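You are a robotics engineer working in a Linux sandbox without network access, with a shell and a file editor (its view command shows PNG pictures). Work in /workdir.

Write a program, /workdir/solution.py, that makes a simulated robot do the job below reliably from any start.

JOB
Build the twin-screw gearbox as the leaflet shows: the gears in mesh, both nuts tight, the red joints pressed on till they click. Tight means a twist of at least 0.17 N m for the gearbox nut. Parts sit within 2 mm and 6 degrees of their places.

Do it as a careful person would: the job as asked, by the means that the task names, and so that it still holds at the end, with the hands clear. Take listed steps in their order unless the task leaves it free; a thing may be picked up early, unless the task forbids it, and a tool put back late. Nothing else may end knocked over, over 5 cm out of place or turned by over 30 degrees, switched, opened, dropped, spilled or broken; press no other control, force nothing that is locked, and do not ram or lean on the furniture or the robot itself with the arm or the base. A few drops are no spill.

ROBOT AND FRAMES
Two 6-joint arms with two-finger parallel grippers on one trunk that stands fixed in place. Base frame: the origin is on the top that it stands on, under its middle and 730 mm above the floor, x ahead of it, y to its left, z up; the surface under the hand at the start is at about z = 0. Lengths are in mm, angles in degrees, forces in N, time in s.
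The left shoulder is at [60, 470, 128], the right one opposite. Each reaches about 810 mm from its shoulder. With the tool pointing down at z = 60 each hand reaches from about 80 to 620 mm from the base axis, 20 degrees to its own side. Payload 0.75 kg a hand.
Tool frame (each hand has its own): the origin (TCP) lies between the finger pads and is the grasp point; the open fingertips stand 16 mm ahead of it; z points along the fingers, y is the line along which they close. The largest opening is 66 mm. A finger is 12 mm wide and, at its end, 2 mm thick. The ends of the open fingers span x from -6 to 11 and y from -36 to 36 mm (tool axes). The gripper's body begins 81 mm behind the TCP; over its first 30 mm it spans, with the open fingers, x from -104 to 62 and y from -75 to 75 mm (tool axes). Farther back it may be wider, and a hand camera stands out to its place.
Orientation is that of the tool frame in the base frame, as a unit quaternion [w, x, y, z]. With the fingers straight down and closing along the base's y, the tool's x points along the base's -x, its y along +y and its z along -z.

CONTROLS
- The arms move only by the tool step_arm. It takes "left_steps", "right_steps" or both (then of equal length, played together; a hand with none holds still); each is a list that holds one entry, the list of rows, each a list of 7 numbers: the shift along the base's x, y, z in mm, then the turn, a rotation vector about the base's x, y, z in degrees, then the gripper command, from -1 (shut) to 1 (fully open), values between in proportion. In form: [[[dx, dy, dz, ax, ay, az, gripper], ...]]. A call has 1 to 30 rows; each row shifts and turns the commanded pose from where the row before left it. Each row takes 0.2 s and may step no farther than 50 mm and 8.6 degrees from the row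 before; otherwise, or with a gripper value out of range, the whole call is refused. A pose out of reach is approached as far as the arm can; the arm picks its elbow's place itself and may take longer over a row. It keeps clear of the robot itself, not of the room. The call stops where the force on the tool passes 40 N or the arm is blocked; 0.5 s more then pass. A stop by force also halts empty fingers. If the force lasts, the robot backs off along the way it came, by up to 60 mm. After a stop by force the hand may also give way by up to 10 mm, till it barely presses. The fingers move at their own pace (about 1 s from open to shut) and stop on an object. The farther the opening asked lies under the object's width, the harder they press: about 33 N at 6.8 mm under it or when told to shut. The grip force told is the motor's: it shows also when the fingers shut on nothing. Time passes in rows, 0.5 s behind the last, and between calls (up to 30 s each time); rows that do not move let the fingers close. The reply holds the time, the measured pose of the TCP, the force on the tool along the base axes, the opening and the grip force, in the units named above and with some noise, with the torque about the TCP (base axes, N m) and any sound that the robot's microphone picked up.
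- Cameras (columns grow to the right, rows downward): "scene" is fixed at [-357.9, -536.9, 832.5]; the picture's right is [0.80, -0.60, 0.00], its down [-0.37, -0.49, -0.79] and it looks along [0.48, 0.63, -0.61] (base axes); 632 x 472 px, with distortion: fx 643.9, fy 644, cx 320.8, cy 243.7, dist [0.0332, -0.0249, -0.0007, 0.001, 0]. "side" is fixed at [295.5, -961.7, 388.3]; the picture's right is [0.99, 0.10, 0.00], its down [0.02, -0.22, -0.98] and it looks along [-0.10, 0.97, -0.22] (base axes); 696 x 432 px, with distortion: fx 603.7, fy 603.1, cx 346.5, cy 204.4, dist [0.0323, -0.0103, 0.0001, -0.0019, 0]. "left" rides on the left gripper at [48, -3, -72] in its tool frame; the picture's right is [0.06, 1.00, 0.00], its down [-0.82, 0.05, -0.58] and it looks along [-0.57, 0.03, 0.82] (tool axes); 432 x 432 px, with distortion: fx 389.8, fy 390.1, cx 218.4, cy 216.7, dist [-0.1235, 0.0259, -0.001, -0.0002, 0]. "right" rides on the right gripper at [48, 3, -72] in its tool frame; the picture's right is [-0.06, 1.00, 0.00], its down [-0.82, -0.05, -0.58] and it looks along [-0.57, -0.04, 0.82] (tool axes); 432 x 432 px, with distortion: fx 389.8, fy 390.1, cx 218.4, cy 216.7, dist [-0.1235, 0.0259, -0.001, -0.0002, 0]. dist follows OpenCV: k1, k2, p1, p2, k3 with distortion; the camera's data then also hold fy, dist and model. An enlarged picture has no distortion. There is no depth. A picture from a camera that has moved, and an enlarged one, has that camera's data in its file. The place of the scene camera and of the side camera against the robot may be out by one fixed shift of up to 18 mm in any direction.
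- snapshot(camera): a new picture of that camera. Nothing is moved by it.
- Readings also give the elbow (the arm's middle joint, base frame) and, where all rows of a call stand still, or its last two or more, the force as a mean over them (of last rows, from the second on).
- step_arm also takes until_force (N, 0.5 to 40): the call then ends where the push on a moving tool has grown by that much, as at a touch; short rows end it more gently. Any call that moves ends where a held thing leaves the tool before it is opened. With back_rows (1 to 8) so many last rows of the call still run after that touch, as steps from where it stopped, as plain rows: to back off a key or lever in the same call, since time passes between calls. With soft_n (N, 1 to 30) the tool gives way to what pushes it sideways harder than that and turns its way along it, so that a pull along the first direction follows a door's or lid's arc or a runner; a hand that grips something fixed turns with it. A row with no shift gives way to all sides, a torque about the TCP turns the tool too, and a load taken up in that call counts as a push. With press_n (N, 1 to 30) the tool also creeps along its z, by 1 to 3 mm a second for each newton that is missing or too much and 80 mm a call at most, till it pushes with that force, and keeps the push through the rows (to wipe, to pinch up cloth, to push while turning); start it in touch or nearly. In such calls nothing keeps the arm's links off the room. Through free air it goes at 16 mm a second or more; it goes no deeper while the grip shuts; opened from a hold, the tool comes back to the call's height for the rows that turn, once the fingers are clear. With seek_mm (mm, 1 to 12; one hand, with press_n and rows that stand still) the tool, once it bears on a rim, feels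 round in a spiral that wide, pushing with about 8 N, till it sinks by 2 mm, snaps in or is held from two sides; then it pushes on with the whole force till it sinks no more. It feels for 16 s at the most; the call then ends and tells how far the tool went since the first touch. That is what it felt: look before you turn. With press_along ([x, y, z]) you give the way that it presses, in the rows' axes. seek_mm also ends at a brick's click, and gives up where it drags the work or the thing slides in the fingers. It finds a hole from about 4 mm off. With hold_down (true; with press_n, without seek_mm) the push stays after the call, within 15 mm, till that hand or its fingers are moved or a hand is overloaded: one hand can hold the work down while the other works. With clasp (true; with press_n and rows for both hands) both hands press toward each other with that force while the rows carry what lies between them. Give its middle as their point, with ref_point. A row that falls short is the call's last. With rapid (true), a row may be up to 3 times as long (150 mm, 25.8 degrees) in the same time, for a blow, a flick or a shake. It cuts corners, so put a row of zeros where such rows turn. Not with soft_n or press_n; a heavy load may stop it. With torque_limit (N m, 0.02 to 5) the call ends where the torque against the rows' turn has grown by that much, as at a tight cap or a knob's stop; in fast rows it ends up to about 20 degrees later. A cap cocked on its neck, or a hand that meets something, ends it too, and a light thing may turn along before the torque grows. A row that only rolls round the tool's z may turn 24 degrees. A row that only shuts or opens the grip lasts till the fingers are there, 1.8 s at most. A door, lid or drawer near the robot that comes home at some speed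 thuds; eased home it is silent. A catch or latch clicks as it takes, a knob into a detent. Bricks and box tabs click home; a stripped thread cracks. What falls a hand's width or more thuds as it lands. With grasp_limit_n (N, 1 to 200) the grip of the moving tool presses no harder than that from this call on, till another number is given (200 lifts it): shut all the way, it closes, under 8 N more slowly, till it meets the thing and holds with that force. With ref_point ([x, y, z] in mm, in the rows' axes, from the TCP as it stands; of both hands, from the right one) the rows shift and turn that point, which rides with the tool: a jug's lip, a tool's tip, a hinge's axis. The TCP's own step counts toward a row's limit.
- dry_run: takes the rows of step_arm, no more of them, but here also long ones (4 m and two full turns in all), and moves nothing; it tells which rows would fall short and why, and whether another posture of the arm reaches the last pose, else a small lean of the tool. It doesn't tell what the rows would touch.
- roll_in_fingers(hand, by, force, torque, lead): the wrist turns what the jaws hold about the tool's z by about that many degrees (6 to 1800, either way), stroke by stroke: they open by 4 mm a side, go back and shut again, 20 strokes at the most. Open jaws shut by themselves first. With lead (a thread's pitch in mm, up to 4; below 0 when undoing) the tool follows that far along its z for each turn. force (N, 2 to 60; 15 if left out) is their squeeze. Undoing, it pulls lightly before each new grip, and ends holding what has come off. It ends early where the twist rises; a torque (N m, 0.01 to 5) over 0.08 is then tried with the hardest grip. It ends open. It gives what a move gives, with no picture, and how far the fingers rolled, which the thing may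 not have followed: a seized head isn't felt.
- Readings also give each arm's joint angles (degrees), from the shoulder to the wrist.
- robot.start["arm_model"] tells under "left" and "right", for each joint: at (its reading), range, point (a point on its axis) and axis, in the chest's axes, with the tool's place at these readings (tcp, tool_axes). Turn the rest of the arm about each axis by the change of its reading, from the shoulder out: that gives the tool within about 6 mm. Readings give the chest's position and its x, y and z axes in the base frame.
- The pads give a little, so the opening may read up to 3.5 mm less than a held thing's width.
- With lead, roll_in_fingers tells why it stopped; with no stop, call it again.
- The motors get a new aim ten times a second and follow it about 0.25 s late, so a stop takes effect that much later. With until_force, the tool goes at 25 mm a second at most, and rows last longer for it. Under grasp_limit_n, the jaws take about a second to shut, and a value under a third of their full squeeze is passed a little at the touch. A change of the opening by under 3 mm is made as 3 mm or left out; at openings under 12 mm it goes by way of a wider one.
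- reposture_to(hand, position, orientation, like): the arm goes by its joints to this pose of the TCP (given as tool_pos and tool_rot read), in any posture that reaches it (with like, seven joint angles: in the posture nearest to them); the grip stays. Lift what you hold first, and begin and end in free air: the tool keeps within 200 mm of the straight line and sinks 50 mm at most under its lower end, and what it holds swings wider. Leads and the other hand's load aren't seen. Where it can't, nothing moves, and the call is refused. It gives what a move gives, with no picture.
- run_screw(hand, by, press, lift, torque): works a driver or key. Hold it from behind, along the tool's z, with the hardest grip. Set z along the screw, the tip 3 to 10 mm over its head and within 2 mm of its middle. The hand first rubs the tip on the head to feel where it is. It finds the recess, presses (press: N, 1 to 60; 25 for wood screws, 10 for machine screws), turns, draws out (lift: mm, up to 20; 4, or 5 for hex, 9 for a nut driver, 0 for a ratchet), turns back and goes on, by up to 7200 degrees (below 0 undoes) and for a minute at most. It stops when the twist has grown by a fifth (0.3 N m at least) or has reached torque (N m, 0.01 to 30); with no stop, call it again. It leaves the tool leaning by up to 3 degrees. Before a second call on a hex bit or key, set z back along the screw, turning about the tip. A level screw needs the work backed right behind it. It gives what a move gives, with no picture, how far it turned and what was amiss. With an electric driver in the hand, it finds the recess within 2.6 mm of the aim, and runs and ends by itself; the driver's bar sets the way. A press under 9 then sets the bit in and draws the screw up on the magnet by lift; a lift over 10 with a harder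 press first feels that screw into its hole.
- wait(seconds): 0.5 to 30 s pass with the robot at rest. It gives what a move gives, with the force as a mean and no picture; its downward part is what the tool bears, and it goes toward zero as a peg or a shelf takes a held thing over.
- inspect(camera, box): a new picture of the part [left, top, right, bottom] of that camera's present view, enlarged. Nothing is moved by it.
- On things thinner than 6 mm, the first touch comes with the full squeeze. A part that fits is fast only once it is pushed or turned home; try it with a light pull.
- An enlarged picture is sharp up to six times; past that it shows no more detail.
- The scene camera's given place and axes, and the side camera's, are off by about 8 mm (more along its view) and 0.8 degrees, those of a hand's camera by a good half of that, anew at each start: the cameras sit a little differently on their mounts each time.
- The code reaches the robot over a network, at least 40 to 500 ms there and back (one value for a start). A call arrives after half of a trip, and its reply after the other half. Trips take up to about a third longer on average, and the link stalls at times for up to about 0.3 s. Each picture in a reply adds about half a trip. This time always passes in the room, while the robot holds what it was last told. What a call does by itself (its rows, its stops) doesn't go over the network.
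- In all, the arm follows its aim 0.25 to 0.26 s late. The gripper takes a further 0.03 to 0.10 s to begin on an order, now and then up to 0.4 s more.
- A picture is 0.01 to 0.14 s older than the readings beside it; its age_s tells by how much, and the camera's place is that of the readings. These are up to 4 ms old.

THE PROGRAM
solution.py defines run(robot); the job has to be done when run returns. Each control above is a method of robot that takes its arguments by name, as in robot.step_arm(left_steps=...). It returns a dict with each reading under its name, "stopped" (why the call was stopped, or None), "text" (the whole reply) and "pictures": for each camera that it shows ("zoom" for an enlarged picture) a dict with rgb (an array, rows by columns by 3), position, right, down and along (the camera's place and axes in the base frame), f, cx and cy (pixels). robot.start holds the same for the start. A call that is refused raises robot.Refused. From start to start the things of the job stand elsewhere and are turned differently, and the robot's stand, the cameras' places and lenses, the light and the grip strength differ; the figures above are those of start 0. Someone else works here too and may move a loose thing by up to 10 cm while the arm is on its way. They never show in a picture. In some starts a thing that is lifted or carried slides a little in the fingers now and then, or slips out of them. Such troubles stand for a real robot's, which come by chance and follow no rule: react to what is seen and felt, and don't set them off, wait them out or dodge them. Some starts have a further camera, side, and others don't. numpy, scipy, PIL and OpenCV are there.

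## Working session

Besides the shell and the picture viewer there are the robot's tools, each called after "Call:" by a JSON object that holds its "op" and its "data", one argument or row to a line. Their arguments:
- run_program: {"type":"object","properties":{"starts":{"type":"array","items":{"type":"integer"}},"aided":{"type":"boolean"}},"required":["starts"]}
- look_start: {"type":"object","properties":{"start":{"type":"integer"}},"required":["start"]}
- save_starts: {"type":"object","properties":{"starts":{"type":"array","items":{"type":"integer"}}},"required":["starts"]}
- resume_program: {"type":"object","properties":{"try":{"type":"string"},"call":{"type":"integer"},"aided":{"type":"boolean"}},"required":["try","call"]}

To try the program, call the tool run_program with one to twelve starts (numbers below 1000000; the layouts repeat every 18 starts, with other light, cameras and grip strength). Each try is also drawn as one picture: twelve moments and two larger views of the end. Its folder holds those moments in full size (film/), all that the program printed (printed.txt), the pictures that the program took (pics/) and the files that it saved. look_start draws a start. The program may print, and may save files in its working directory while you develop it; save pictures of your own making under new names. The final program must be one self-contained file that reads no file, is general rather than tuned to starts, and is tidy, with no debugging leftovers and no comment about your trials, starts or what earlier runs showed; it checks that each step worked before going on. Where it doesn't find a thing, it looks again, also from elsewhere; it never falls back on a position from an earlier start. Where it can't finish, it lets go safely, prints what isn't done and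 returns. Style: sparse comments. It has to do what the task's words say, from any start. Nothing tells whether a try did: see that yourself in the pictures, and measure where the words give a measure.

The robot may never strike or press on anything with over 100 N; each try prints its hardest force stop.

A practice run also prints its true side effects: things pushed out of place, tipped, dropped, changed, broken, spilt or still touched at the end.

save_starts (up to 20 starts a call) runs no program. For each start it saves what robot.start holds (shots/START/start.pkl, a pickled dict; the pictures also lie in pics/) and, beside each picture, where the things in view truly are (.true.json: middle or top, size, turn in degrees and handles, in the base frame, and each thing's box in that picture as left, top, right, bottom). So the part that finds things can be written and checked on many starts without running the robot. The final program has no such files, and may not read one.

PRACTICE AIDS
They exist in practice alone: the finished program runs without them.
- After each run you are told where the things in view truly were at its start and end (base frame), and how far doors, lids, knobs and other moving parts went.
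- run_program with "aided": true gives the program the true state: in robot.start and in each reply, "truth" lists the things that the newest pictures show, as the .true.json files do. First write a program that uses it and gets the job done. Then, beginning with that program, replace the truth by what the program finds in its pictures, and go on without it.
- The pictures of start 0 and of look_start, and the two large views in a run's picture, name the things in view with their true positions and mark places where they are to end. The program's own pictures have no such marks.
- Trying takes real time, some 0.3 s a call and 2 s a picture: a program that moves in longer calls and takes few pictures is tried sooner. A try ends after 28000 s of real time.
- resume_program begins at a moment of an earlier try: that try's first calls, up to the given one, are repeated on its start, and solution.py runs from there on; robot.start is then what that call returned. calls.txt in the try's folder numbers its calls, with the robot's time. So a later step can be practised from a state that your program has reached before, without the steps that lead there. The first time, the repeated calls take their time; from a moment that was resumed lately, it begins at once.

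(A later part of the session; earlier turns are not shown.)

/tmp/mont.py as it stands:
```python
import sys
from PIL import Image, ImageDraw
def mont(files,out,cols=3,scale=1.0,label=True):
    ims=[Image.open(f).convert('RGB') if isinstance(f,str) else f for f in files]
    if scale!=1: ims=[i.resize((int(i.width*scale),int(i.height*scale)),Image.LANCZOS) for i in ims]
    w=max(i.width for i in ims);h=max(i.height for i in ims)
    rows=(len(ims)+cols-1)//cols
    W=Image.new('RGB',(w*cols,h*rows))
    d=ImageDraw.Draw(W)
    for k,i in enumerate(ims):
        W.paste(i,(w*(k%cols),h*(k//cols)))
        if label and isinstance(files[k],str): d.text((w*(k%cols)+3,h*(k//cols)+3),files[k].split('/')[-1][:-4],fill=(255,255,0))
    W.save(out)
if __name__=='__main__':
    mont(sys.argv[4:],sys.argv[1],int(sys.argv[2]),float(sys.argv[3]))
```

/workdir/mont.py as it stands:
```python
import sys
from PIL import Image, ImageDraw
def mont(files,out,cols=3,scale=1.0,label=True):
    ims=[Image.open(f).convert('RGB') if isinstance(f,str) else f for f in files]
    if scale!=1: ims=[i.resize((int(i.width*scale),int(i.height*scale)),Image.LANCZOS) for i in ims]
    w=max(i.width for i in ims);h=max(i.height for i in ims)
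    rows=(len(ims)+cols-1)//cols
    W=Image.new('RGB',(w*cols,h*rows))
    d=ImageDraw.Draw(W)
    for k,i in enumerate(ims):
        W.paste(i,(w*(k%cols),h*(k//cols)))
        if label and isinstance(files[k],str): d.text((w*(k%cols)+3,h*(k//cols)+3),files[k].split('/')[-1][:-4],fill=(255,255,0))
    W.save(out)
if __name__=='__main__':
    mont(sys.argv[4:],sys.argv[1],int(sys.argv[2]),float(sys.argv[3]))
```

Call:
{"op": "run_program", "data": {
  "starts": [81,82,83,84,85,86,87,88,89,90,91,97]
}}

```text
start 81: the program ran to its end; ended at 1510 s after 768 calls; force stops 0; side effects: none; picture: runs/038_start81/film.png
truly, at the start (base frame, mm): bronze bush middle [466.0, 225.0, 8.0], turned -170.0 degrees; bronze bush middle [389.0, -106.0, 8.0], turned 33.0 degrees; bronze bush middle [187.0, 293.0, 8.0], turned 3.0 degrees; bronze bush middle [166.0, 95.0, 8.0], turned -20.0 degrees; large gear middle [353.0, 438.0, 32.0], turned 104.0 degrees; small gear middle [413.0, 232.0, 6.0], turned -46.0 degrees; spacer sleeve middle [222.0, 240.0, 14.0], turned 121.0 degrees; large gear middle [238.0, 160.0, 32.0], turned -108.0 degrees; small gear middle [150.0, 333.0, 6.0], turned -144.0 degrees; spacer sleeve middle [471.0, 354.0, 14.0], turned -98.0 degrees; bearing bar middle [472.0, 76.0, 17.0], turned -82.0 degrees; gearbox nut middle [424.0, -205.0, 7.0], turned -148.0 degrees; drive joint middle [404.0, 56.0, 8.0], turned 13.0 degrees; gearbox nut middle [395.0, 122.0, 7.0], turned -178.0 degrees; drive joint middle [255.0, -163.0, 8.0], turned 125.0 degrees; pump nut middle [320.0, -345.0, 96.0], turned -90.0 degrees
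truly, at the end (base frame, mm): bronze bush middle [340.0, 18.0, 110.0], turned -35.0 degrees; bronze bush middle [340.0, 101.0, 110.0], turned 47.0 degrees; bronze bush middle [340.0, 18.0, 75.0], turned -146.0 degrees; bronze bush middle [340.0, 102.0, 75.0], turned -79.0 degrees; large gear middle [340.0, 102.0, 100.0], turned 95.0 degrees; small gear middle [340.0, 70.0, 88.0], turned -115.0 degrees; spacer sleeve middle [340.0, -24.0, 88.0], turned -104.0 degrees; large gear middle [340.0, 18.0, 100.0], turned -103.0 degrees; small gear middle [340.0, 49.0, 88.0], turned -27.0 degrees; spacer sleeve middle [340.0, 144.0, 88.0], turned 112.0 degrees; bearing bar middle [340.0, 59.0, 106.0], turned -90.0 degrees; gearbox nut middle [340.0, -24.0, 116.0], turned -98.0 degrees; drive joint middle [340.0, 18.0, 136.0], turned -163.0 degrees; gearbox nut middle [340.0, 144.0, 116.0], turned -44.0 degrees; drive joint middle [340.0, 102.0, 135.0], turned -130.0 degrees; pump nut middle [320.0, -345.0, 96.0], turned -90.0 degrees

start 82: the program ran to its end; ended at 1738 s after 769 calls; force stops 0; side effects: none; picture: runs/038_start82/film.png
truly, at the start (base frame, mm): bronze bush middle [420.0, -54.0, 8.0], turned 131.0 degrees; bronze bush middle [88.0, 174.0, 8.0], turned 174.0 degrees; bronze bush middle [242.0, -77.0, 8.0], turned 153.0 degrees; bronze bush middle [390.0, 189.0, 8.0], turned -51.0 degrees; large gear middle [313.0, 414.0, 32.0], turned 49.0 degrees; small gear middle [473.0, 336.0, 6.0], turned 13.0 degrees; spacer sleeve middle [444.0, 222.0, 14.0], turned -40.0 degrees; large gear middle [321.0, 191.0, 27.0], turned -156.0 degrees; small gear middle [429.0, 285.0, 6.0], turned 165.0 degrees; spacer sleeve middle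 [498.0, 232.0, 14.0], turned -22.0 degrees; bearing bar middle [462.0, 93.0, 17.0], turned -102.0 degrees; gearbox nut middle [177.0, 107.0, 7.0], turned -11.0 degrees; drive joint middle [415.0, -150.0, 8.0], turned 111.0 degrees; gearbox nut middle [147.0, -8.0, 7.0], turned -142.0 degrees; drive joint middle [236.0, 145.0, 8.0], turned 36.0 degrees; pump nut middle [320.0, -255.0, 96.0], turned -90.0 degrees
truly, at the end (base frame, mm): bronze bush middle [340.0, 102.0, 110.0], turned -124.0 degrees; bronze bush middle [340.0, 102.0, 75.0], turned -67.0 degrees; bronze bush middle [341.0, 18.0, 110.0], turned -119.0 degrees; bronze bush middle [340.0, 18.0, 75.0], turned -21.0 degrees; large gear middle [340.0, 18.0, 100.0], turned -153.0 degrees; small gear middle [340.0, 70.0, 88.0], turned -147.0 degrees; spacer sleeve middle [340.0, -24.0, 88.0], turned 50.0 degrees; large gear middle [340.0, 102.0, 100.0], turned -145.0 degrees; small gear middle [340.0, 50.0, 88.0], turned -101.0 degrees; spacer sleeve middle [340.0, 144.0, 88.0], turned 173.0 degrees; bearing bar middle [341.0, 60.0, 106.0], turned -90.0 degrees; gearbox nut middle [340.0, 144.0, 116.0], turned -112.0 degrees; drive joint middle [341.0, 102.0, 135.0], turned 57.0 degrees; gearbox nut middle [340.0, -24.0, 116.0], turned -98.0 degrees; drive joint middle [340.0, 18.0, 135.0], turned -141.0 degrees; pump nut middle [320.0, -345.0, 96.0], turned -90.0 degrees
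Trying again: the left arm was stopped: stopped in row 3 (left hand): the held thing left the tool; the commanded pose is now the measured one.

start 83: the program ran to its end; ended at 1665 s after 768 calls; force stops 0; side effects: none; picture: runs/038_start83/film.png
truly, at the start (base frame, mm): bronze bush middle [111.0, 97.0, 8.0], turned -121.0 degrees; bronze bush middle [450.0, -93.0, 8.0], turned 99.0 degrees; bronze bush middle [263.0, -14.0, 8.0], turned 5.0 degrees; bronze bush middle [231.0, -72.0, 8.0], turned -62.0 degrees; large gear middle [237.0, 162.0, 32.0], turned -122.0 degrees; small gear middle [418.0, 207.0, 6.0], turned 3.0 degrees; spacer sleeve middle [145.0, 230.0, 14.0], turned 98.0 degrees; large gear middle [412.0, 352.0, 32.0], turned -34.0 degrees; small gear middle [218.0, -9.0, 6.0], turned 62.0 degrees; spacer sleeve middle [230.0, 240.0, 14.0], turned 83.0 degrees; bearing bar middle [453.0, 72.0, 17.0], turned -98.0 degrees; gearbox nut middle [247.0, 59.0, 7.0], turned 167.0 degrees; drive joint middle [305.0, 183.0, 8.0], turned -146.0 degrees; gearbox nut middle [424.0, -183.0, 7.0], turned -79.0 degrees; drive joint middle [395.0, 105.0, 8.0], turned 73.0 degrees; pump nut middle [320.0, -345.0, 96.0], turned -90.0 degrees
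truly, at the end (base frame, mm): bronze bush middle [340.0, 18.0, 75.0], turned -46.0 degrees; bronze bush middle [340.0, 103.0, 110.0], turned 25.0 degrees; bronze bush middle [340.0, 102.0, 75.0], turned -101.0 degrees; bronze bush middle [340.0, 18.0, 110.0], turned 34.0 degrees; large gear middle [340.0, 103.0, 100.0], turned 173.0 degrees; small gear middle [340.0, 50.0, 88.0], turned 126.0 degrees; spacer sleeve middle [340.0, 144.0, 88.0], turned 113.0 degrees; large gear middle [340.0, 18.0, 100.0], turned 142.0 degrees; small gear middle [340.0, 70.0, 88.0], turned 65.0 degrees; spacer sleeve middle [340.0, -24.0, 88.0], turned 99.0 degrees; bearing bar middle [340.0, 61.0, 106.0], turned -90.0 degrees; gearbox nut middle [340.0, 144.0, 116.0], turned -147.0 degrees; drive joint middle [340.0, 18.0, 135.0], turned 170.0 degrees; gearbox nut middle [340.0, -24.0, 116.0], turned -82.0 degrees; drive joint middle [340.0, 103.0, 135.0], turned -142.0 degrees; pump nut middle [320.0, -345.0, 96.0], turned -90.0 degrees

start 84: the program ran to its end; ended at 1527 s after 780 calls; force stops 0; side effects: none; picture: runs/038_start84/film.png
truly, at the start (base frame, mm): bronze bush middle [167.0, 292.0, 8.0], turned 69.0 degrees; bronze bush middle [430.0, 324.0, 8.0], turned -122.0 degrees; bronze bush middle [243.0, 171.0, 8.0], turned 167.0 degrees; bronze bush middle [480.0, 9.0, 8.0], turned -106.0 degrees; large gear middle [64.0, 156.0, 32.0], turned -63.0 degrees; small gear middle [508.0, 413.0, 6.0], turned 160.0 degrees; spacer sleeve middle [149.0, 101.0, 14.0], turned 101.0 degrees; large gear middle [352.0, -103.0, 32.0], turned 67.0 degrees; small gear middle [406.0, 231.0, 6.0], turned 24.0 degrees; spacer sleeve middle [272.0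, 77.0, 14.0], turned 108.0 degrees; bearing bar middle [434.0, 84.0, 17.0], turned -88.0 degrees; gearbox nut middle [156.0, -79.0, 7.0], turned 67.0 degrees; drive joint middle [445.0, -77.0, 8.0], turned -119.0 degrees; gearbox nut middle [452.0, -141.0, 7.0], turned 68.0 degrees; drive joint middle [183.0, 143.0, 8.0], turned 13.0 degrees; pump nut middle [320.0, -255.0, 96.0], turned -90.0 degrees
truly, at the end (base frame, mm): bronze bush middle [340.0, 18.0, 110.0], turned -155.0 degrees; bronze bush middle [340.0, 102.0, 75.0], turned 134.0 degrees; bronze bush middle [340.0, 18.0, 75.0], turned -86.0 degrees; bronze bush middle [340.0, 102.0, 110.0], turned -33.0 degrees; large gear middle [340.0, 18.0, 100.0], turned 141.0 degrees; small gear middle [340.0, 71.0, 88.0], turned -13.0 degrees; spacer sleeve middle [340.0, 144.0, 88.0], turned 27.0 degrees; large gear middle [340.0, 102.0, 100.0], turned 134.0 degrees; small gear middle [340.0, 50.0, 88.0], turned 154.0 degrees; spacer sleeve middle [340.0, -24.0, 88.0], turned 169.0 degrees; bearing bar middle [340.0, 60.0, 106.0], turned -90.0 degrees; gearbox nut middle [340.0, -24.0, 116.0], turned 83.0 degrees; drive joint middle [340.0, 102.0, 135.0], turned -67.0 degrees; gearbox nut middle [340.0, 144.0, 116.0], turned 76.0 degrees; drive joint middle [340.0, 18.0, 135.0], turned -165.0 degrees; pump nut middle [320.0, -345.0, 96.0], turned -90.0 degrees

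start 85: the program ran to its end; ended at 1859 s after 797 calls; force stops 0; side effects: none; picture: runs/038_start85/film.png
truly, at the start (base frame, mm): bronze bush middle [485.0, 401.0, 8.0], turned -20.0 degrees; bronze bush middle [504.0, 113.0, 8.0], turned 158.0 degrees; bronze bush middle [134.0, 45.0, 8.0], turned -125.0 degrees; bronze bush middle [410.0, -96.0, 8.0], turned -168.0 degrees; large gear middle [146.0, 135.0, 32.0], turned 62.0 degrees; small gear middle [383.0, 230.0, 6.0], turned -144.0 degrees; spacer sleeve middle [221.0, 265.0, 14.0], turned -50.0 degrees; large gear middle [363.0, 482.0, 32.0], turned 17.0 degrees; small gear middle [212.0, 141.0, 6.0], turned 163.0 degrees; spacer sleeve middle [170.0, 210.0, 14.0], turned 130.0 degrees; bearing bar middle [453.0, 203.0, 17.0], turned -93.0 degrees; gearbox nut middle [249.0, 62.0, 7.0], turned 30.0 degrees; drive joint middle [434.0, 56.0, 8.0], turned -29.0 degrees; gearbox nut middle [449.0, -159.0, 7.0], turned -93.0 degrees; drive joint middle [509.0, 58.0, 8.0], turned 90.0 degrees; gear holder middle [340.0, 335.0, 10.0], turned -90.0 degrees
truly, at the end (base frame, mm): bronze bush middle [340.0, 152.0, 75.0], turned -66.0 degrees; bronze bush middle [341.0, 68.0, 110.0], turned 4.0 degrees; bronze bush middle [340.0, 68.0, 75.0], turned -101.0 degrees; bronze bush middle [341.0, 152.0, 110.0], turned -7.0 degrees; large gear middle [341.0, 68.0, 100.0], turned 79.0 degrees; small gear middle [340.0, 120.0, 88.0], turned 38.0 degrees; spacer sleeve middle [340.0, 26.0, 88.0], turned 68.0 degrees; large gear middle [340.0, 152.0, 100.0], turned -58.0 degrees; small gear middle [340.0, 99.0, 88.0], turned -76.0 degrees; spacer sleeve middle [340.0, 194.0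, 88.0], turned 172.0 degrees; bearing bar middle [341.0, 111.0, 106.0], turned -90.0 degrees; gearbox nut middle [340.0, 26.0, 116.0], turned 179.0 degrees; drive joint middle [341.0, 68.0, 135.0], turned 146.0 degrees; gearbox nut middle [340.0, 194.0, 116.0], turned -84.0 degrees; drive joint middle [340.0, 152.0, 135.0], turned -117.0 degrees; pump nut middle [320.0, -295.0, 96.0], turned -90.0 degrees

start 86: the program ran to its end; ended at 1627 s after 768 calls; force stops 0; side effects: none; picture: runs/038_start86/film.png
truly, at the start (base frame, mm): bronze bush middle [92.0, -75.0, 8.0], turned -12.0 degrees; bronze bush middle [508.0, 201.0, 8.0], turned -121.0 degrees; bronze bush middle [405.0, 67.0, 8.0], turned 75.0 degrees; bronze bush middle [311.0, -174.0, 8.0], turned -127.0 degrees; large gear middle [488.0, 345.0, 32.0], turned -27.0 degrees; small gear middle [425.0, 212.0, 6.0], turned -147.0 degrees; spacer sleeve middle [76.0, 182.0, 14.0], turned -117.0 degrees; large gear middle [142.0, 252.0, 32.0], turned 171.0 degrees; small gear middle [252.0, 361.0, 6.0], turned -34.0 degrees; spacer sleeve middle [286.0, 424.0, 14.0], turned 157.0 degrees; bearing bar middle [477.0, -24.0, 17.0], turned -83.0 degrees; gearbox nut middle [260.0, 13.0, 7.0], turned 11.0 degrees; drive joint middle [259.0, 121.0, 8.0], turned 3.0 degrees; gearbox nut middle [285.0, 68.0, 7.0], turned -35.0 degrees; drive joint middle [195.0, 55.0, 8.0], turned 138.0 degrees; gear holder middle [340.0, 285.0, 10.0], turned -90.0 degrees
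truly, at the end (base frame, mm): bronze bush middle [340.0, 17.0, 110.0], turned 103.0 degrees; bronze bush middle [340.0, 102.0, 75.0], turned -124.0 degrees; bronze bush middle [340.0, 101.0, 110.0], turned 168.0 degrees; large gear middle [340.0, 101.0, 100.0], turned 172.0 degrees; small gear middle [340.0, 70.0, 88.0], turned 91.0 degrees; spacer sleeve middle [340.0, 144.0, 88.0], turned -86.0 degrees; large gear middle [340.0, 17.0, 100.0], turned 0.0 degrees; small gear middle [340.0, 50.0, 88.0], turned 50.0 degrees; spacer sleeve middle [340.0, -23.0, 88.0], turned -96.0 degrees; bearing bar middle [340.0, 59.0, 106.0], turned -90.0 degrees; gearbox nut middle [340.0, -24.0, 116.0], turned 43.0 degrees; drive joint middle [340.0, 18.0, 135.0], turned -89.0 degrees; gearbox nut middle [340.0, 144.0, 116.0], turned 32.0 degrees; drive joint middle [340.0, 101.0, 135.0], turned 93.0 degrees; pump nut middle [320.0, -345.0, 96.0], turned -90.0 degrees; clamp bar middle [320.0, -300.0, 86.0], turned -90.0 degrees
Trying again: the small gear is not where it was.
Trying again: the base does not show.

start 87: the program ran to its end; ended at 1449 s after 736 calls; force stops 0; side effects: none; picture: runs/038_start87/film.png
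truly, at the start (base frame, mm): bronze bush middle [453.0, 270.0, 8.0], turned -17.0 degrees; bronze bush middle [422.0, 16.0, 8.0], turned 136.0 degrees; bronze bush middle [163.0, 27.0, 8.0], turned 30.0 degrees; bronze bush middle [398.0, 198.0, 8.0], turned -28.0 degrees; large gear middle [393.0, 92.0, 32.0], turned 15.0 degrees; small gear middle [94.0, 139.0, 6.0], turned 16.0 degrees; spacer sleeve middle [120.0, 304.0, 14.0], turned -54.0 degrees; large gear middle [174.0, 384.0, 32.0], turned 130.0 degrees; small gear middle [456.0, 325.0, 6.0], turned -23.0 degrees; spacer sleeve middle [516.0, 291.0, 14.0], turned 130.0 degrees; bearing bar middle [489.0, 138.0, 17.0], turned -100.0 degrees; gearbox nut middle [220.0, 37.0, 7.0], turned 52.0 degrees; drive joint middle [224.0, -49.0, 8.0], turned 97.0 degrees; gearbox nut middle [473.0, -43.0, 7.0], turned -50.0 degrees; drive joint middle [110.0, 40.0, 8.0], turned -86.0 degrees; pump nut middle [320.0, -345.0, 96.0], turned -90.0 degrees
truly, at the end (base frame, mm): bronze bush middle [340.0, 102.0, 75.0], turned -124.0 degrees; bronze bush middle [340.0, 102.0, 110.0], turned 12.0 degrees; bronze bush middle [340.0, 18.0, 110.0], turned 103.0 degrees; bronze bush middle [340.0, 18.0, 75.0], turned 107.0 degrees; large gear middle [340.0, 102.0, 100.0], turned 109.0 degrees; small gear middle [340.0, 50.0, 88.0], turned 128.0 degrees; spacer sleeve middle [340.0, -24.0, 88.0], turned 65.0 degrees; large gear middle [340.0, 18.0, 100.0], turned -153.0 degrees; small gear middle [340.0, 70.0, 88.0], turned 168.0 degrees; spacer sleeve middle [341.0, 144.0, 88.0], turned 145.0 degrees; bearing bar middle [340.0, 60.0, 106.0], turned -90.0 degrees; gearbox nut middle [340.0, -24.0, 116.0], turned 45.0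 degrees; drive joint middle [340.0, 18.0, 136.0], turned -166.0 degrees; gearbox nut middle [340.0, 144.0, 116.0], turned -107.0 degrees; drive joint middle [340.0, 102.0, 135.0], turned 168.0 degrees; pump nut middle [320.0, -345.0, 96.0], turned -90.0 degrees
Trying again: the fingers missed the joint.
Trying again: the right arm was stopped: stopped in row 5 (right hand): the held thing left the tool; the commanded pose is now the measured one.

start 88: the program ran to its end; ended at 1505 s after 699 calls; force stops 0; side effects: none; picture: runs/038_start88/film.png
truly, at the start (base frame, mm): bronze bush middle [238.0, 165.0, 8.0], turned 53.0 degrees; bronze bush middle [386.0, 127.0, 8.0], turned -120.0 degrees; bronze bush middle [220.0, 391.0, 8.0], turned -128.0 degrees; bronze bush middle [482.0, 318.0, 8.0], turned 87.0 degrees; large gear middle [493.0, 598.0, 32.0], turned -84.0 degrees; small gear middle [207.0, 495.0, 6.0], turned 87.0 degrees; spacer sleeve middle [211.0, 310.0, 14.0], turned -149.0 degrees; large gear middle [164.0, 586.0, 32.0], turned 74.0 degrees; small gear middle [470.0, 463.0, 6.0], turned 116.0 degrees; spacer sleeve middle [260.0, 367.0, 14.0], turned -125.0 degrees; bearing bar middle [430.0, 217.0, 17.0], turned -91.0 degrees; gearbox nut middle [430.0, 52.0, 7.0], turned -19.0 degrees; drive joint middle [234.0, 36.0, 8.0], turned 100.0 degrees; gearbox nut middle [231.0, 243.0, 7.0], turned 135.0 degrees; drive joint middle [318.0, 86.0, 8.0], turned 86.0 degrees; beacon mast middle [372.0, -607.0, 31.0], turned -90.0 degrees
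truly, at the end (base frame, mm): bronze bush middle [340.0, 218.0, 75.0], turned -126.0 degrees; bronze bush middle [340.0, 218.0, 110.0], turned 32.0 degrees; bronze bush middle [340.0, 302.0, 75.0], turned -158.0 degrees; bronze bush middle [340.0, 302.0, 110.0], turned 41.0 degrees; large gear middle [340.0, 302.0, 100.0], turned 123.0 degrees; small gear middle [340.0, 249.0, 88.0], turned 156.0 degrees; spacer sleeve middle [340.0, 176.0, 88.0], turned 16.0 degrees; large gear middle [340.0, 217.0, 100.0], turned 103.0 degrees; small gear middle [340.0, 270.0, 88.0], turned -40.0 degrees; spacer sleeve middle [341.0, 344.0, 88.0], turned -80.0 degrees; bearing bar middle [340.0, 259.0, 106.0], turned -90.0 degrees; gearbox nut middle [340.0, 344.0, 116.0], turned -110.0 degrees; drive joint middle [340.0, 302.0, 135.0], turned -107.0 degrees; gearbox nut middle [340.0, 176.0, 116.0], turned -88.0 degrees; drive joint middle [340.0, 218.0, 135.0], turned -148.0 degrees; beacon mast middle [372.0, -607.0, 31.0], turned -90.0 degrees

start 89: the program ran to its end; ended at 1830 s after 781 calls; force stops 0; side effects: none; picture: runs/038_start89/film.png
truly, at the start (base frame, mm): bronze bush middle [262.0, 169.0, 8.0], turned -53.0 degrees; bronze bush middle [139.0, 86.0, 8.0], turned -59.0 degrees; bronze bush middle [528.0, -56.0, 8.0], turned 69.0 degrees; bronze bush middle [253.0, 68.0, 8.0], turned -41.0 degrees; large gear middle [262.0, 239.0, 32.0], turned -59.0 degrees; small gear middle [146.0, 34.0, 6.0], turned 8.0 degrees; spacer sleeve middle [194.0, 323.0, 14.0], turned -94.0 degrees; large gear middle [508.0, 397.0, 32.0], turned -126.0 degrees; small gear middle [204.0, 60.0, 6.0], turned -89.0 degrees; spacer sleeve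 middle [487.0, -52.0, 14.0], turned -27.0 degrees; bearing bar middle [460.0, 90.0, 17.0], turned -90.0 degrees; gearbox nut middle [459.0, -209.0, 7.0], turned -156.0 degrees; drive joint middle [324.0, -115.0, 8.0], turned -168.0 degrees; gearbox nut middle [400.0, 145.0, 7.0], turned 78.0 degrees; drive joint middle [337.0, -66.0, 7.0], turned -74.0 degrees; pump nut middle [320.0, -255.0, 96.0], turned -90.0 degrees
truly, at the end (base frame, mm): bronze bush middle [340.0, 18.0, 75.0], turned 35.0 degrees; bronze bush middle [340.0, 18.0, 110.0], turned 79.0 degrees; bronze bush middle [340.0, 102.0, 110.0], turned -79.0 degrees; bronze bush middle [340.0, 102.0, 75.0], turned -102.0 degrees; large gear middle [340.0, 18.0, 100.0], turned 114.0 degrees; small gear middle [340.0, 71.0, 88.0], turned 11.0 degrees; spacer sleeve middle [340.0, 144.0, 88.0], turned -95.0 degrees; large gear middle [340.0, 102.0, 100.0], turned 97.0 degrees; small gear middle [340.0, 50.0, 88.0], turned 78.0 degrees; spacer sleeve middle [340.0, -24.0, 88.0], turned 17.0 degrees; bearing bar middle [340.0, 60.0, 106.0], turned -90.0 degrees; gearbox nut middle [340.0, -24.0, 116.0], turned -143.0 degrees; drive joint middle [341.0, 102.0, 135.0], turned -75.0 degrees; gearbox nut middle [340.0, 144.0, 116.0], turned 141.0 degrees; drive joint middle [340.0, 18.0, 135.0], turned 94.0 degrees; pump nut middle [320.0, -345.0, 96.0], turned -90.0 degrees

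start 90: the program ran to its end; ended at 1558 s after 766 calls; force stops 0; side effects: none; picture: runs/038_start90/film.png
truly, at the start (base frame, mm): bronze bush middle [151.0, 178.0, 8.0], turned -98.0 degrees; bronze bush middle [178.0, 369.0, 8.0], turned -99.0 degrees; bronze bush middle [403.0, -59.0, 8.0], turned 109.0 degrees; bronze bush middle [341.0, 140.0, 8.0], turned 62.0 degrees; large gear middle [7.0, 318.0, 32.0], turned 69.0 degrees; small gear middle [224.0, 231.0, 6.0], turned 165.0 degrees; spacer sleeve middle [70.0, 117.0, 14.0], turned -158.0 degrees; large gear middle [396.0, 375.0, 32.0], turned -164.0 degrees; small gear middle [174.0, 299.0, 6.0], turned -115.0 degrees; spacer sleeve middle [367.0, 233.0, 14.0], turned -91.0 degrees; bearing bar middle [434.0, 206.0, 17.0], turned -99.0 degrees; gearbox nut middle [191.0, 6.0, 7.0], turned -36.0 degrees; drive joint middle [211.0, 142.0, 8.0], turned -110.0 degrees; gearbox nut middle [381.0, 62.0, 7.0], turned -121.0 degrees; drive joint middle [151.0, -124.0, 8.0], turned -24.0 degrees; pump nut middle [270.0, -295.0, 96.0], turned -90.0 degrees
truly, at the end (base frame, mm): bronze bush middle [290.0, 152.0, 75.0], turned -69.0 degrees; bronze bush middle [290.0, 68.0, 75.0], turned -39.0 degrees; bronze bush middle [291.0, 151.0, 110.0], turned -90.0 degrees; bronze bush middle [290.0, 68.0, 110.0], turned 147.0 degrees; large gear middle [290.0, 152.0, 100.0], turned 97.0 degrees; small gear middle [290.0, 99.0, 88.0], turned 52.0 degrees; spacer sleeve middle [290.0, 194.0, 88.0], turned 99.0 degrees; large gear middle [290.0, 68.0, 100.0], turned 0.0 degrees; small gear middle [290.0, 120.0, 88.0], turned -66.0 degrees; spacer sleeve middle [290.0, 26.0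, 88.0], turned 58.0 degrees; bearing bar middle [290.0, 109.0, 106.0], turned -90.0 degrees; gearbox nut middle [290.0, 194.0, 116.0], turned -121.0 degrees; drive joint middle [290.0, 68.0, 135.0], turned -150.0 degrees; gearbox nut middle [290.0, 26.0, 116.0], turned -180.0 degrees; drive joint middle [290.0, 152.0, 135.0], turned -72.0 degrees; pump nut middle [270.0, -295.0, 96.0], turned -90.0 degrees
Trying again: the right arm was stopped: stopped in row 3 (right hand): the held thing left the tool; the commanded pose is now the measured one.

start 91: the program ran to its end; ended at 1763 s after 864 calls; force stops 0; side effects: none; picture: runs/038_start91/film.png
truly, at the start (base frame, mm): bronze bush middle [265.0, -80.0, 8.0], turned 167.0 degrees; bronze bush middle [249.0, -139.0, 8.0], turned 26.0 degrees; bronze bush middle [23.0, 254.0, 8.0], turned -171.0 degrees; bronze bush middle [221.0, -2.0, 8.0], turned -154.0 degrees; large gear middle [341.0, 453.0, 32.0], turned -178.0 degrees; small gear middle [371.0, 37.0, 6.0], turned -50.0 degrees; spacer sleeve middle [435.0, 454.0, 14.0], turned 56.0 degrees; large gear middle [395.0, 312.0, 32.0], turned 149.0 degrees; small gear middle [193.0, 456.0, 6.0], turned -70.0 degrees; spacer sleeve middle [360.0, 185.0, 14.0], turned -112.0 degrees; bearing bar middle [424.0, 156.0, 17.0], turned -84.0 degrees; gearbox nut middle [200.0, 218.0, 7.0], turned 161.0 degrees; drive joint middle [433.0, -41.0, 8.0], turned -109.0 degrees; gearbox nut middle [380.0, -33.0, 7.0], turned -172.0 degrees; drive joint middle [176.0, -6.0, 8.0], turned 141.0 degrees; pump nut middle [270.0, -205.0, 96.0], turned -90.0 degrees
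truly, at the end (base frame, mm): bronze bush middle [290.0, 68.0, 110.0], turned -48.0 degrees; bronze bush middle [290.0, 152.0, 110.0], turned 66.0 degrees; bronze bush middle [290.0, 68.0, 75.0], turned -57.0 degrees; bronze bush middle [290.0, 152.0, 75.0], turned -66.0 degrees; large gear middle [290.0, 152.0, 100.0], turned 122.0 degrees; small gear middle [290.0, 121.0, 88.0], turned 170.0 degrees; spacer sleeve middle [290.0, 194.0, 88.0], turned -79.0 degrees; large gear middle [290.0, 68.0, 100.0], turned 157.0 degrees; small gear middle [290.0, 100.0, 88.0], turned -7.0 degrees; spacer sleeve middle [291.0, 26.0, 88.0], turned -38.0 degrees; bearing bar middle [290.0, 110.0, 106.0], turned -90.0 degrees; gearbox nut middle [290.0, 26.0, 116.0], turned 143.0 degrees; drive joint middle [290.0, 152.0, 135.0], turned -75.0 degrees; gearbox nut middle [290.0, 194.0, 116.0], turned 111.0 degrees; drive joint middle [290.0, 68.0, 135.0], turned -180.0 degrees; pump nut middle [270.0, -295.0, 96.0], turned -90.0 degrees
Trying again: the left arm was stopped: stopped in row 5 (left hand): the held thing left the tool; the commanded pose is now the measured one.
Trying again: the left arm was stopped: stopped in row 6 (left hand): the held thing left the tool; the commanded pose is now the measured one.
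Trying again: the bush slid in the fingers.
Trying again: the bush does not go in.
Trying again: the bush is not where it was.

start 97: the program ran to its end; ended at 1519 s after 759 calls; force stops 0; side effects: none; picture: runs/038_start97/film.png
truly, at the start (base frame, mm): bronze bush middle [450.0, -72.0, 8.0], turned -165.0 degrees; bronze bush middle [400.0, 243.0, 8.0], turned 70.0 degrees; bronze bush middle [248.0, 56.0, 8.0], turned -107.0 degrees; bronze bush middle [201.0, 31.0, 8.0], turned 89.0 degrees; large gear middle [489.0, 213.0, 32.0], turned 76.0 degrees; small gear middle [337.0, 412.0, 6.0], turned 179.0 degrees; spacer sleeve middle [506.0, 330.0, 14.0], turned 155.0 degrees; large gear middle [408.0, 303.0, 32.0], turned 71.0 degrees; small gear middle [258.0, 157.0, 6.0], turned 105.0 degrees; spacer sleeve middle [429.0, 368.0, 14.0], turned 155.0 degrees; bearing bar middle [465.0, 54.0, 17.0], turned -91.0 degrees; gearbox nut middle [138.0, 53.0, 7.0], turned 83.0 degrees; drive joint middle [225.0, 230.0, 8.0], turned 126.0 degrees; gearbox nut middle [405.0, 36.0, 7.0], turned 117.0 degrees; drive joint middle [486.0, -134.0, 8.0], turned 65.0 degrees; pump nut middle [320.0, -345.0, 96.0], turned -90.0 degrees
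truly, at the end (base frame, mm): bronze bush middle [340.0, 102.0, 110.0], turned 179.0 degrees; bronze bush middle [340.0, 18.0, 75.0], turned -112.0 degrees; bronze bush middle [340.0, 102.0, 75.0], turned -169.0 degrees; bronze bush middle [340.0, 18.0, 110.0], turned 147.0 degrees; large gear middle [340.0, 102.0, 100.0], turned -34.0 degrees; small gear middle [340.0, 71.0, 88.0], turned 13.0 degrees; spacer sleeve middle [340.0, -24.0, 88.0], turned -130.0 degrees; large gear middle [340.0, 18.0, 100.0], turned 64.0 degrees; small gear middle [340.0, 50.0, 88.0], turned -25.0 degrees; spacer sleeve middle [340.0, 144.0, 88.0], turned 34.0 degrees; bearing bar middle [340.0, 60.0, 106.0], turned -90.0 degrees; gearbox nut middle [340.0, -24.0, 116.0], turned 20.0 degrees; drive joint middle [340.0, 17.0, 135.0], turned -177.0 degrees; gearbox nut middle [340.0, 144.0, 116.0], turned -145.0 degrees; drive joint middle [340.0, 102.0, 136.0], turned -94.0 degrees; pump nut middle [320.0, -345.0, 96.0], turned -90.0 degrees
```

```bash
cd /workdir && cp solution.py old/final_038.py && rm -rf old/src_038 && cp -r src old/src_038 && python3 - <<'E'
import glob
from mont import mont
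f=sorted(glob.glob('runs/038_start86/pics/*_zoom.png'))
g=sorted(glob.glob('runs/038_start91/pics/*_zoom.png'))
print(len(f),len(g),g[-1])
mont(f[22:46],'/tmp/m.png',8,0.36)
mont(g[-96:],'/tmp/m2.png',12,0.27)
E
```

```text
190 210 runs/038_start91/pics/926_zoom.png
```

View /tmp/m.png

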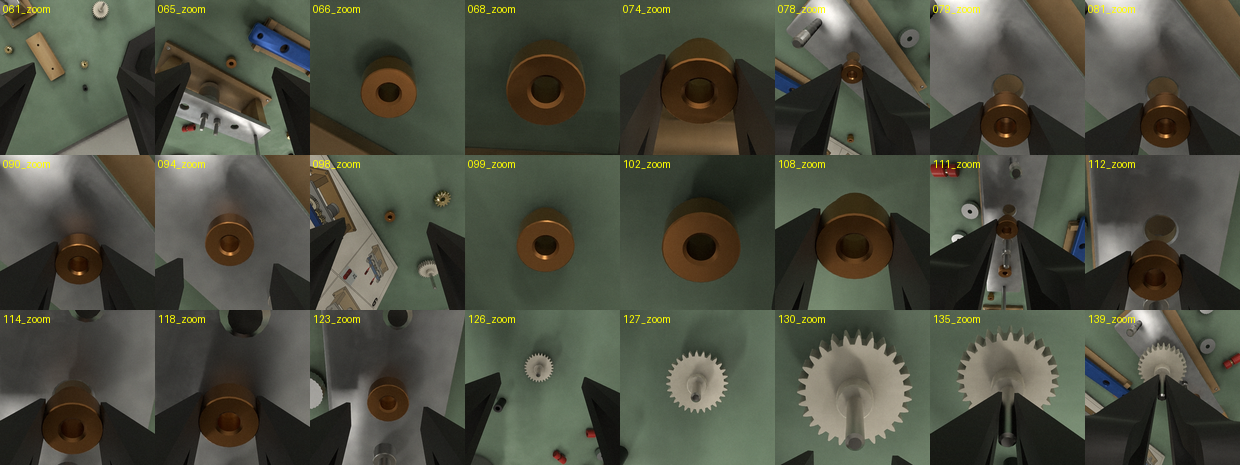

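View /tmp/m2.png

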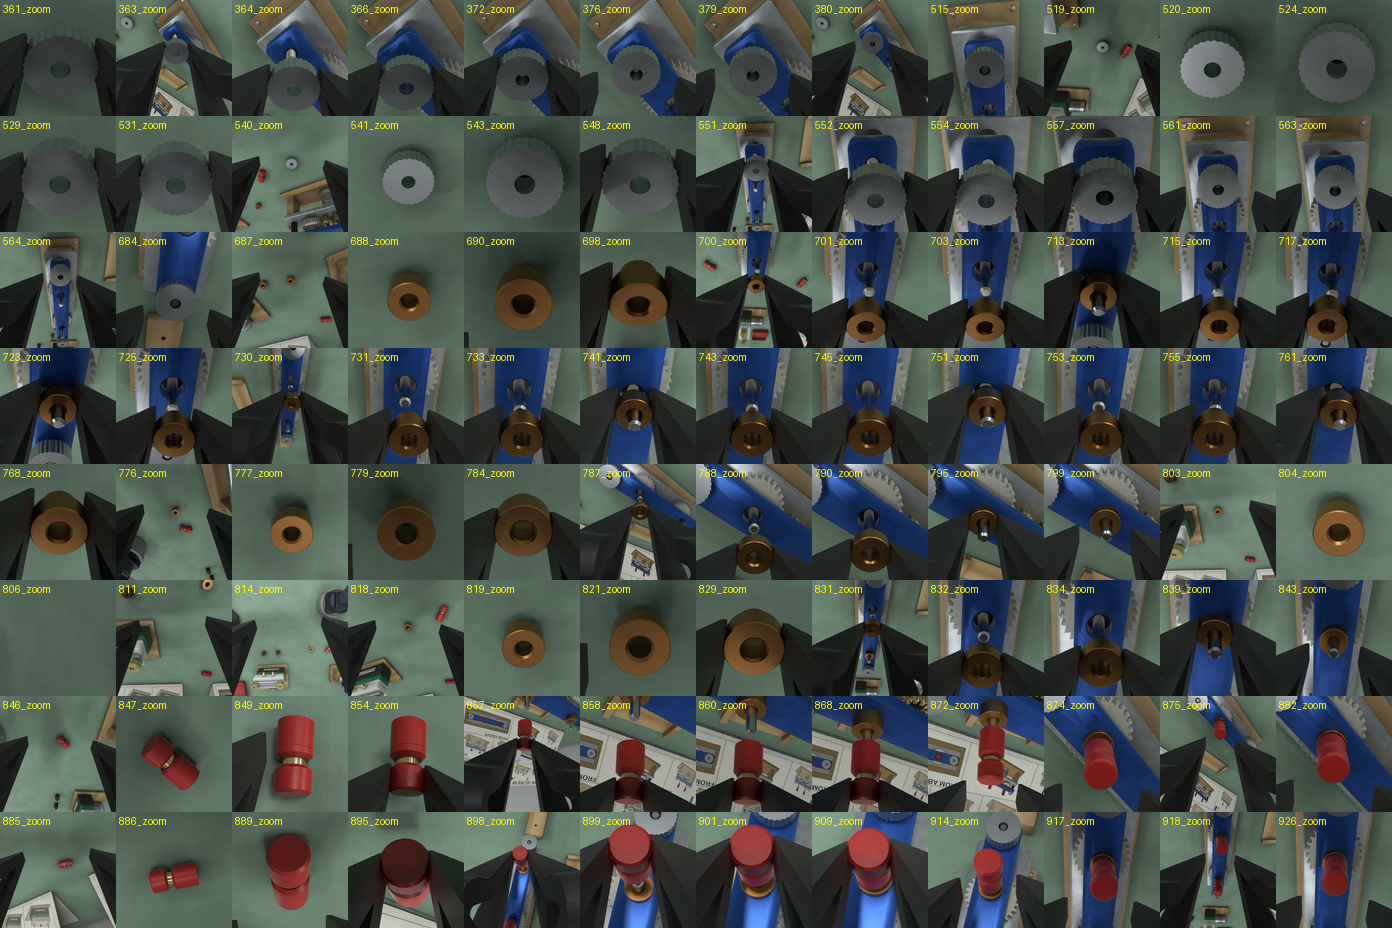

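```bash
cd /workdir && cmp solution.py runs/038_start97/solution.py && echo same-as-last-run; grep -nE "say\(|checkpoint|pickle|open\(|truth|BLOB|sleep" solution.py; grep -nE "^(import|from) |print\(" solution.py; cat runs/038_start*/printed.txt | sed 's/stopped in row [0-9]* ([a-z ]*): //' | sort | uniq -c
```

```text
same-as-last-run
5:import itertools
6:from collections import namedtuple
7:from contextlib import suppress
9:import cv2
10:import numpy as np
11:from scipy.spatial import ConvexHull, cKDTree
12:from scipy.spatial.transform import Rotation
891:def footprint(points, margin):
958:            self.bare |= footprint(apply(part.pose, part.kind.corners), 6)
971:            free = self.bare | UNDER_STAND | footprint(apply(self.base, box_corners((-40, -108, 0), (40, 108, 0))), 15)
973:                free |= footprint(apply(spare.pose, spare.kind.corners), 20 + 0.2 * spare.kind.height)
2007:                print(f'Trying again: {failure}.')
2028:        print(f'Given up: {failure}. Not done: {", ".join(step.kind.name for step in steps)}.')
2032:        print(f'The hands are not taken away: {failure}.')
      1 Trying again: the base does not show.
      1 Trying again: the bush does not go in.
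      1 Trying again: the bush is not where it was.
      1 Trying again: the bush slid in the fingers.
      1 Trying again: the fingers missed the joint.
      3 Trying again: the left arm was stopped: the held thing left the tool; the commanded pose is now the measured one.
      2 Trying again: the right arm was stopped: the held thing left the tool; the commanded pose is now the measured one.
      1 Trying again: the small gear is not where it was.
```

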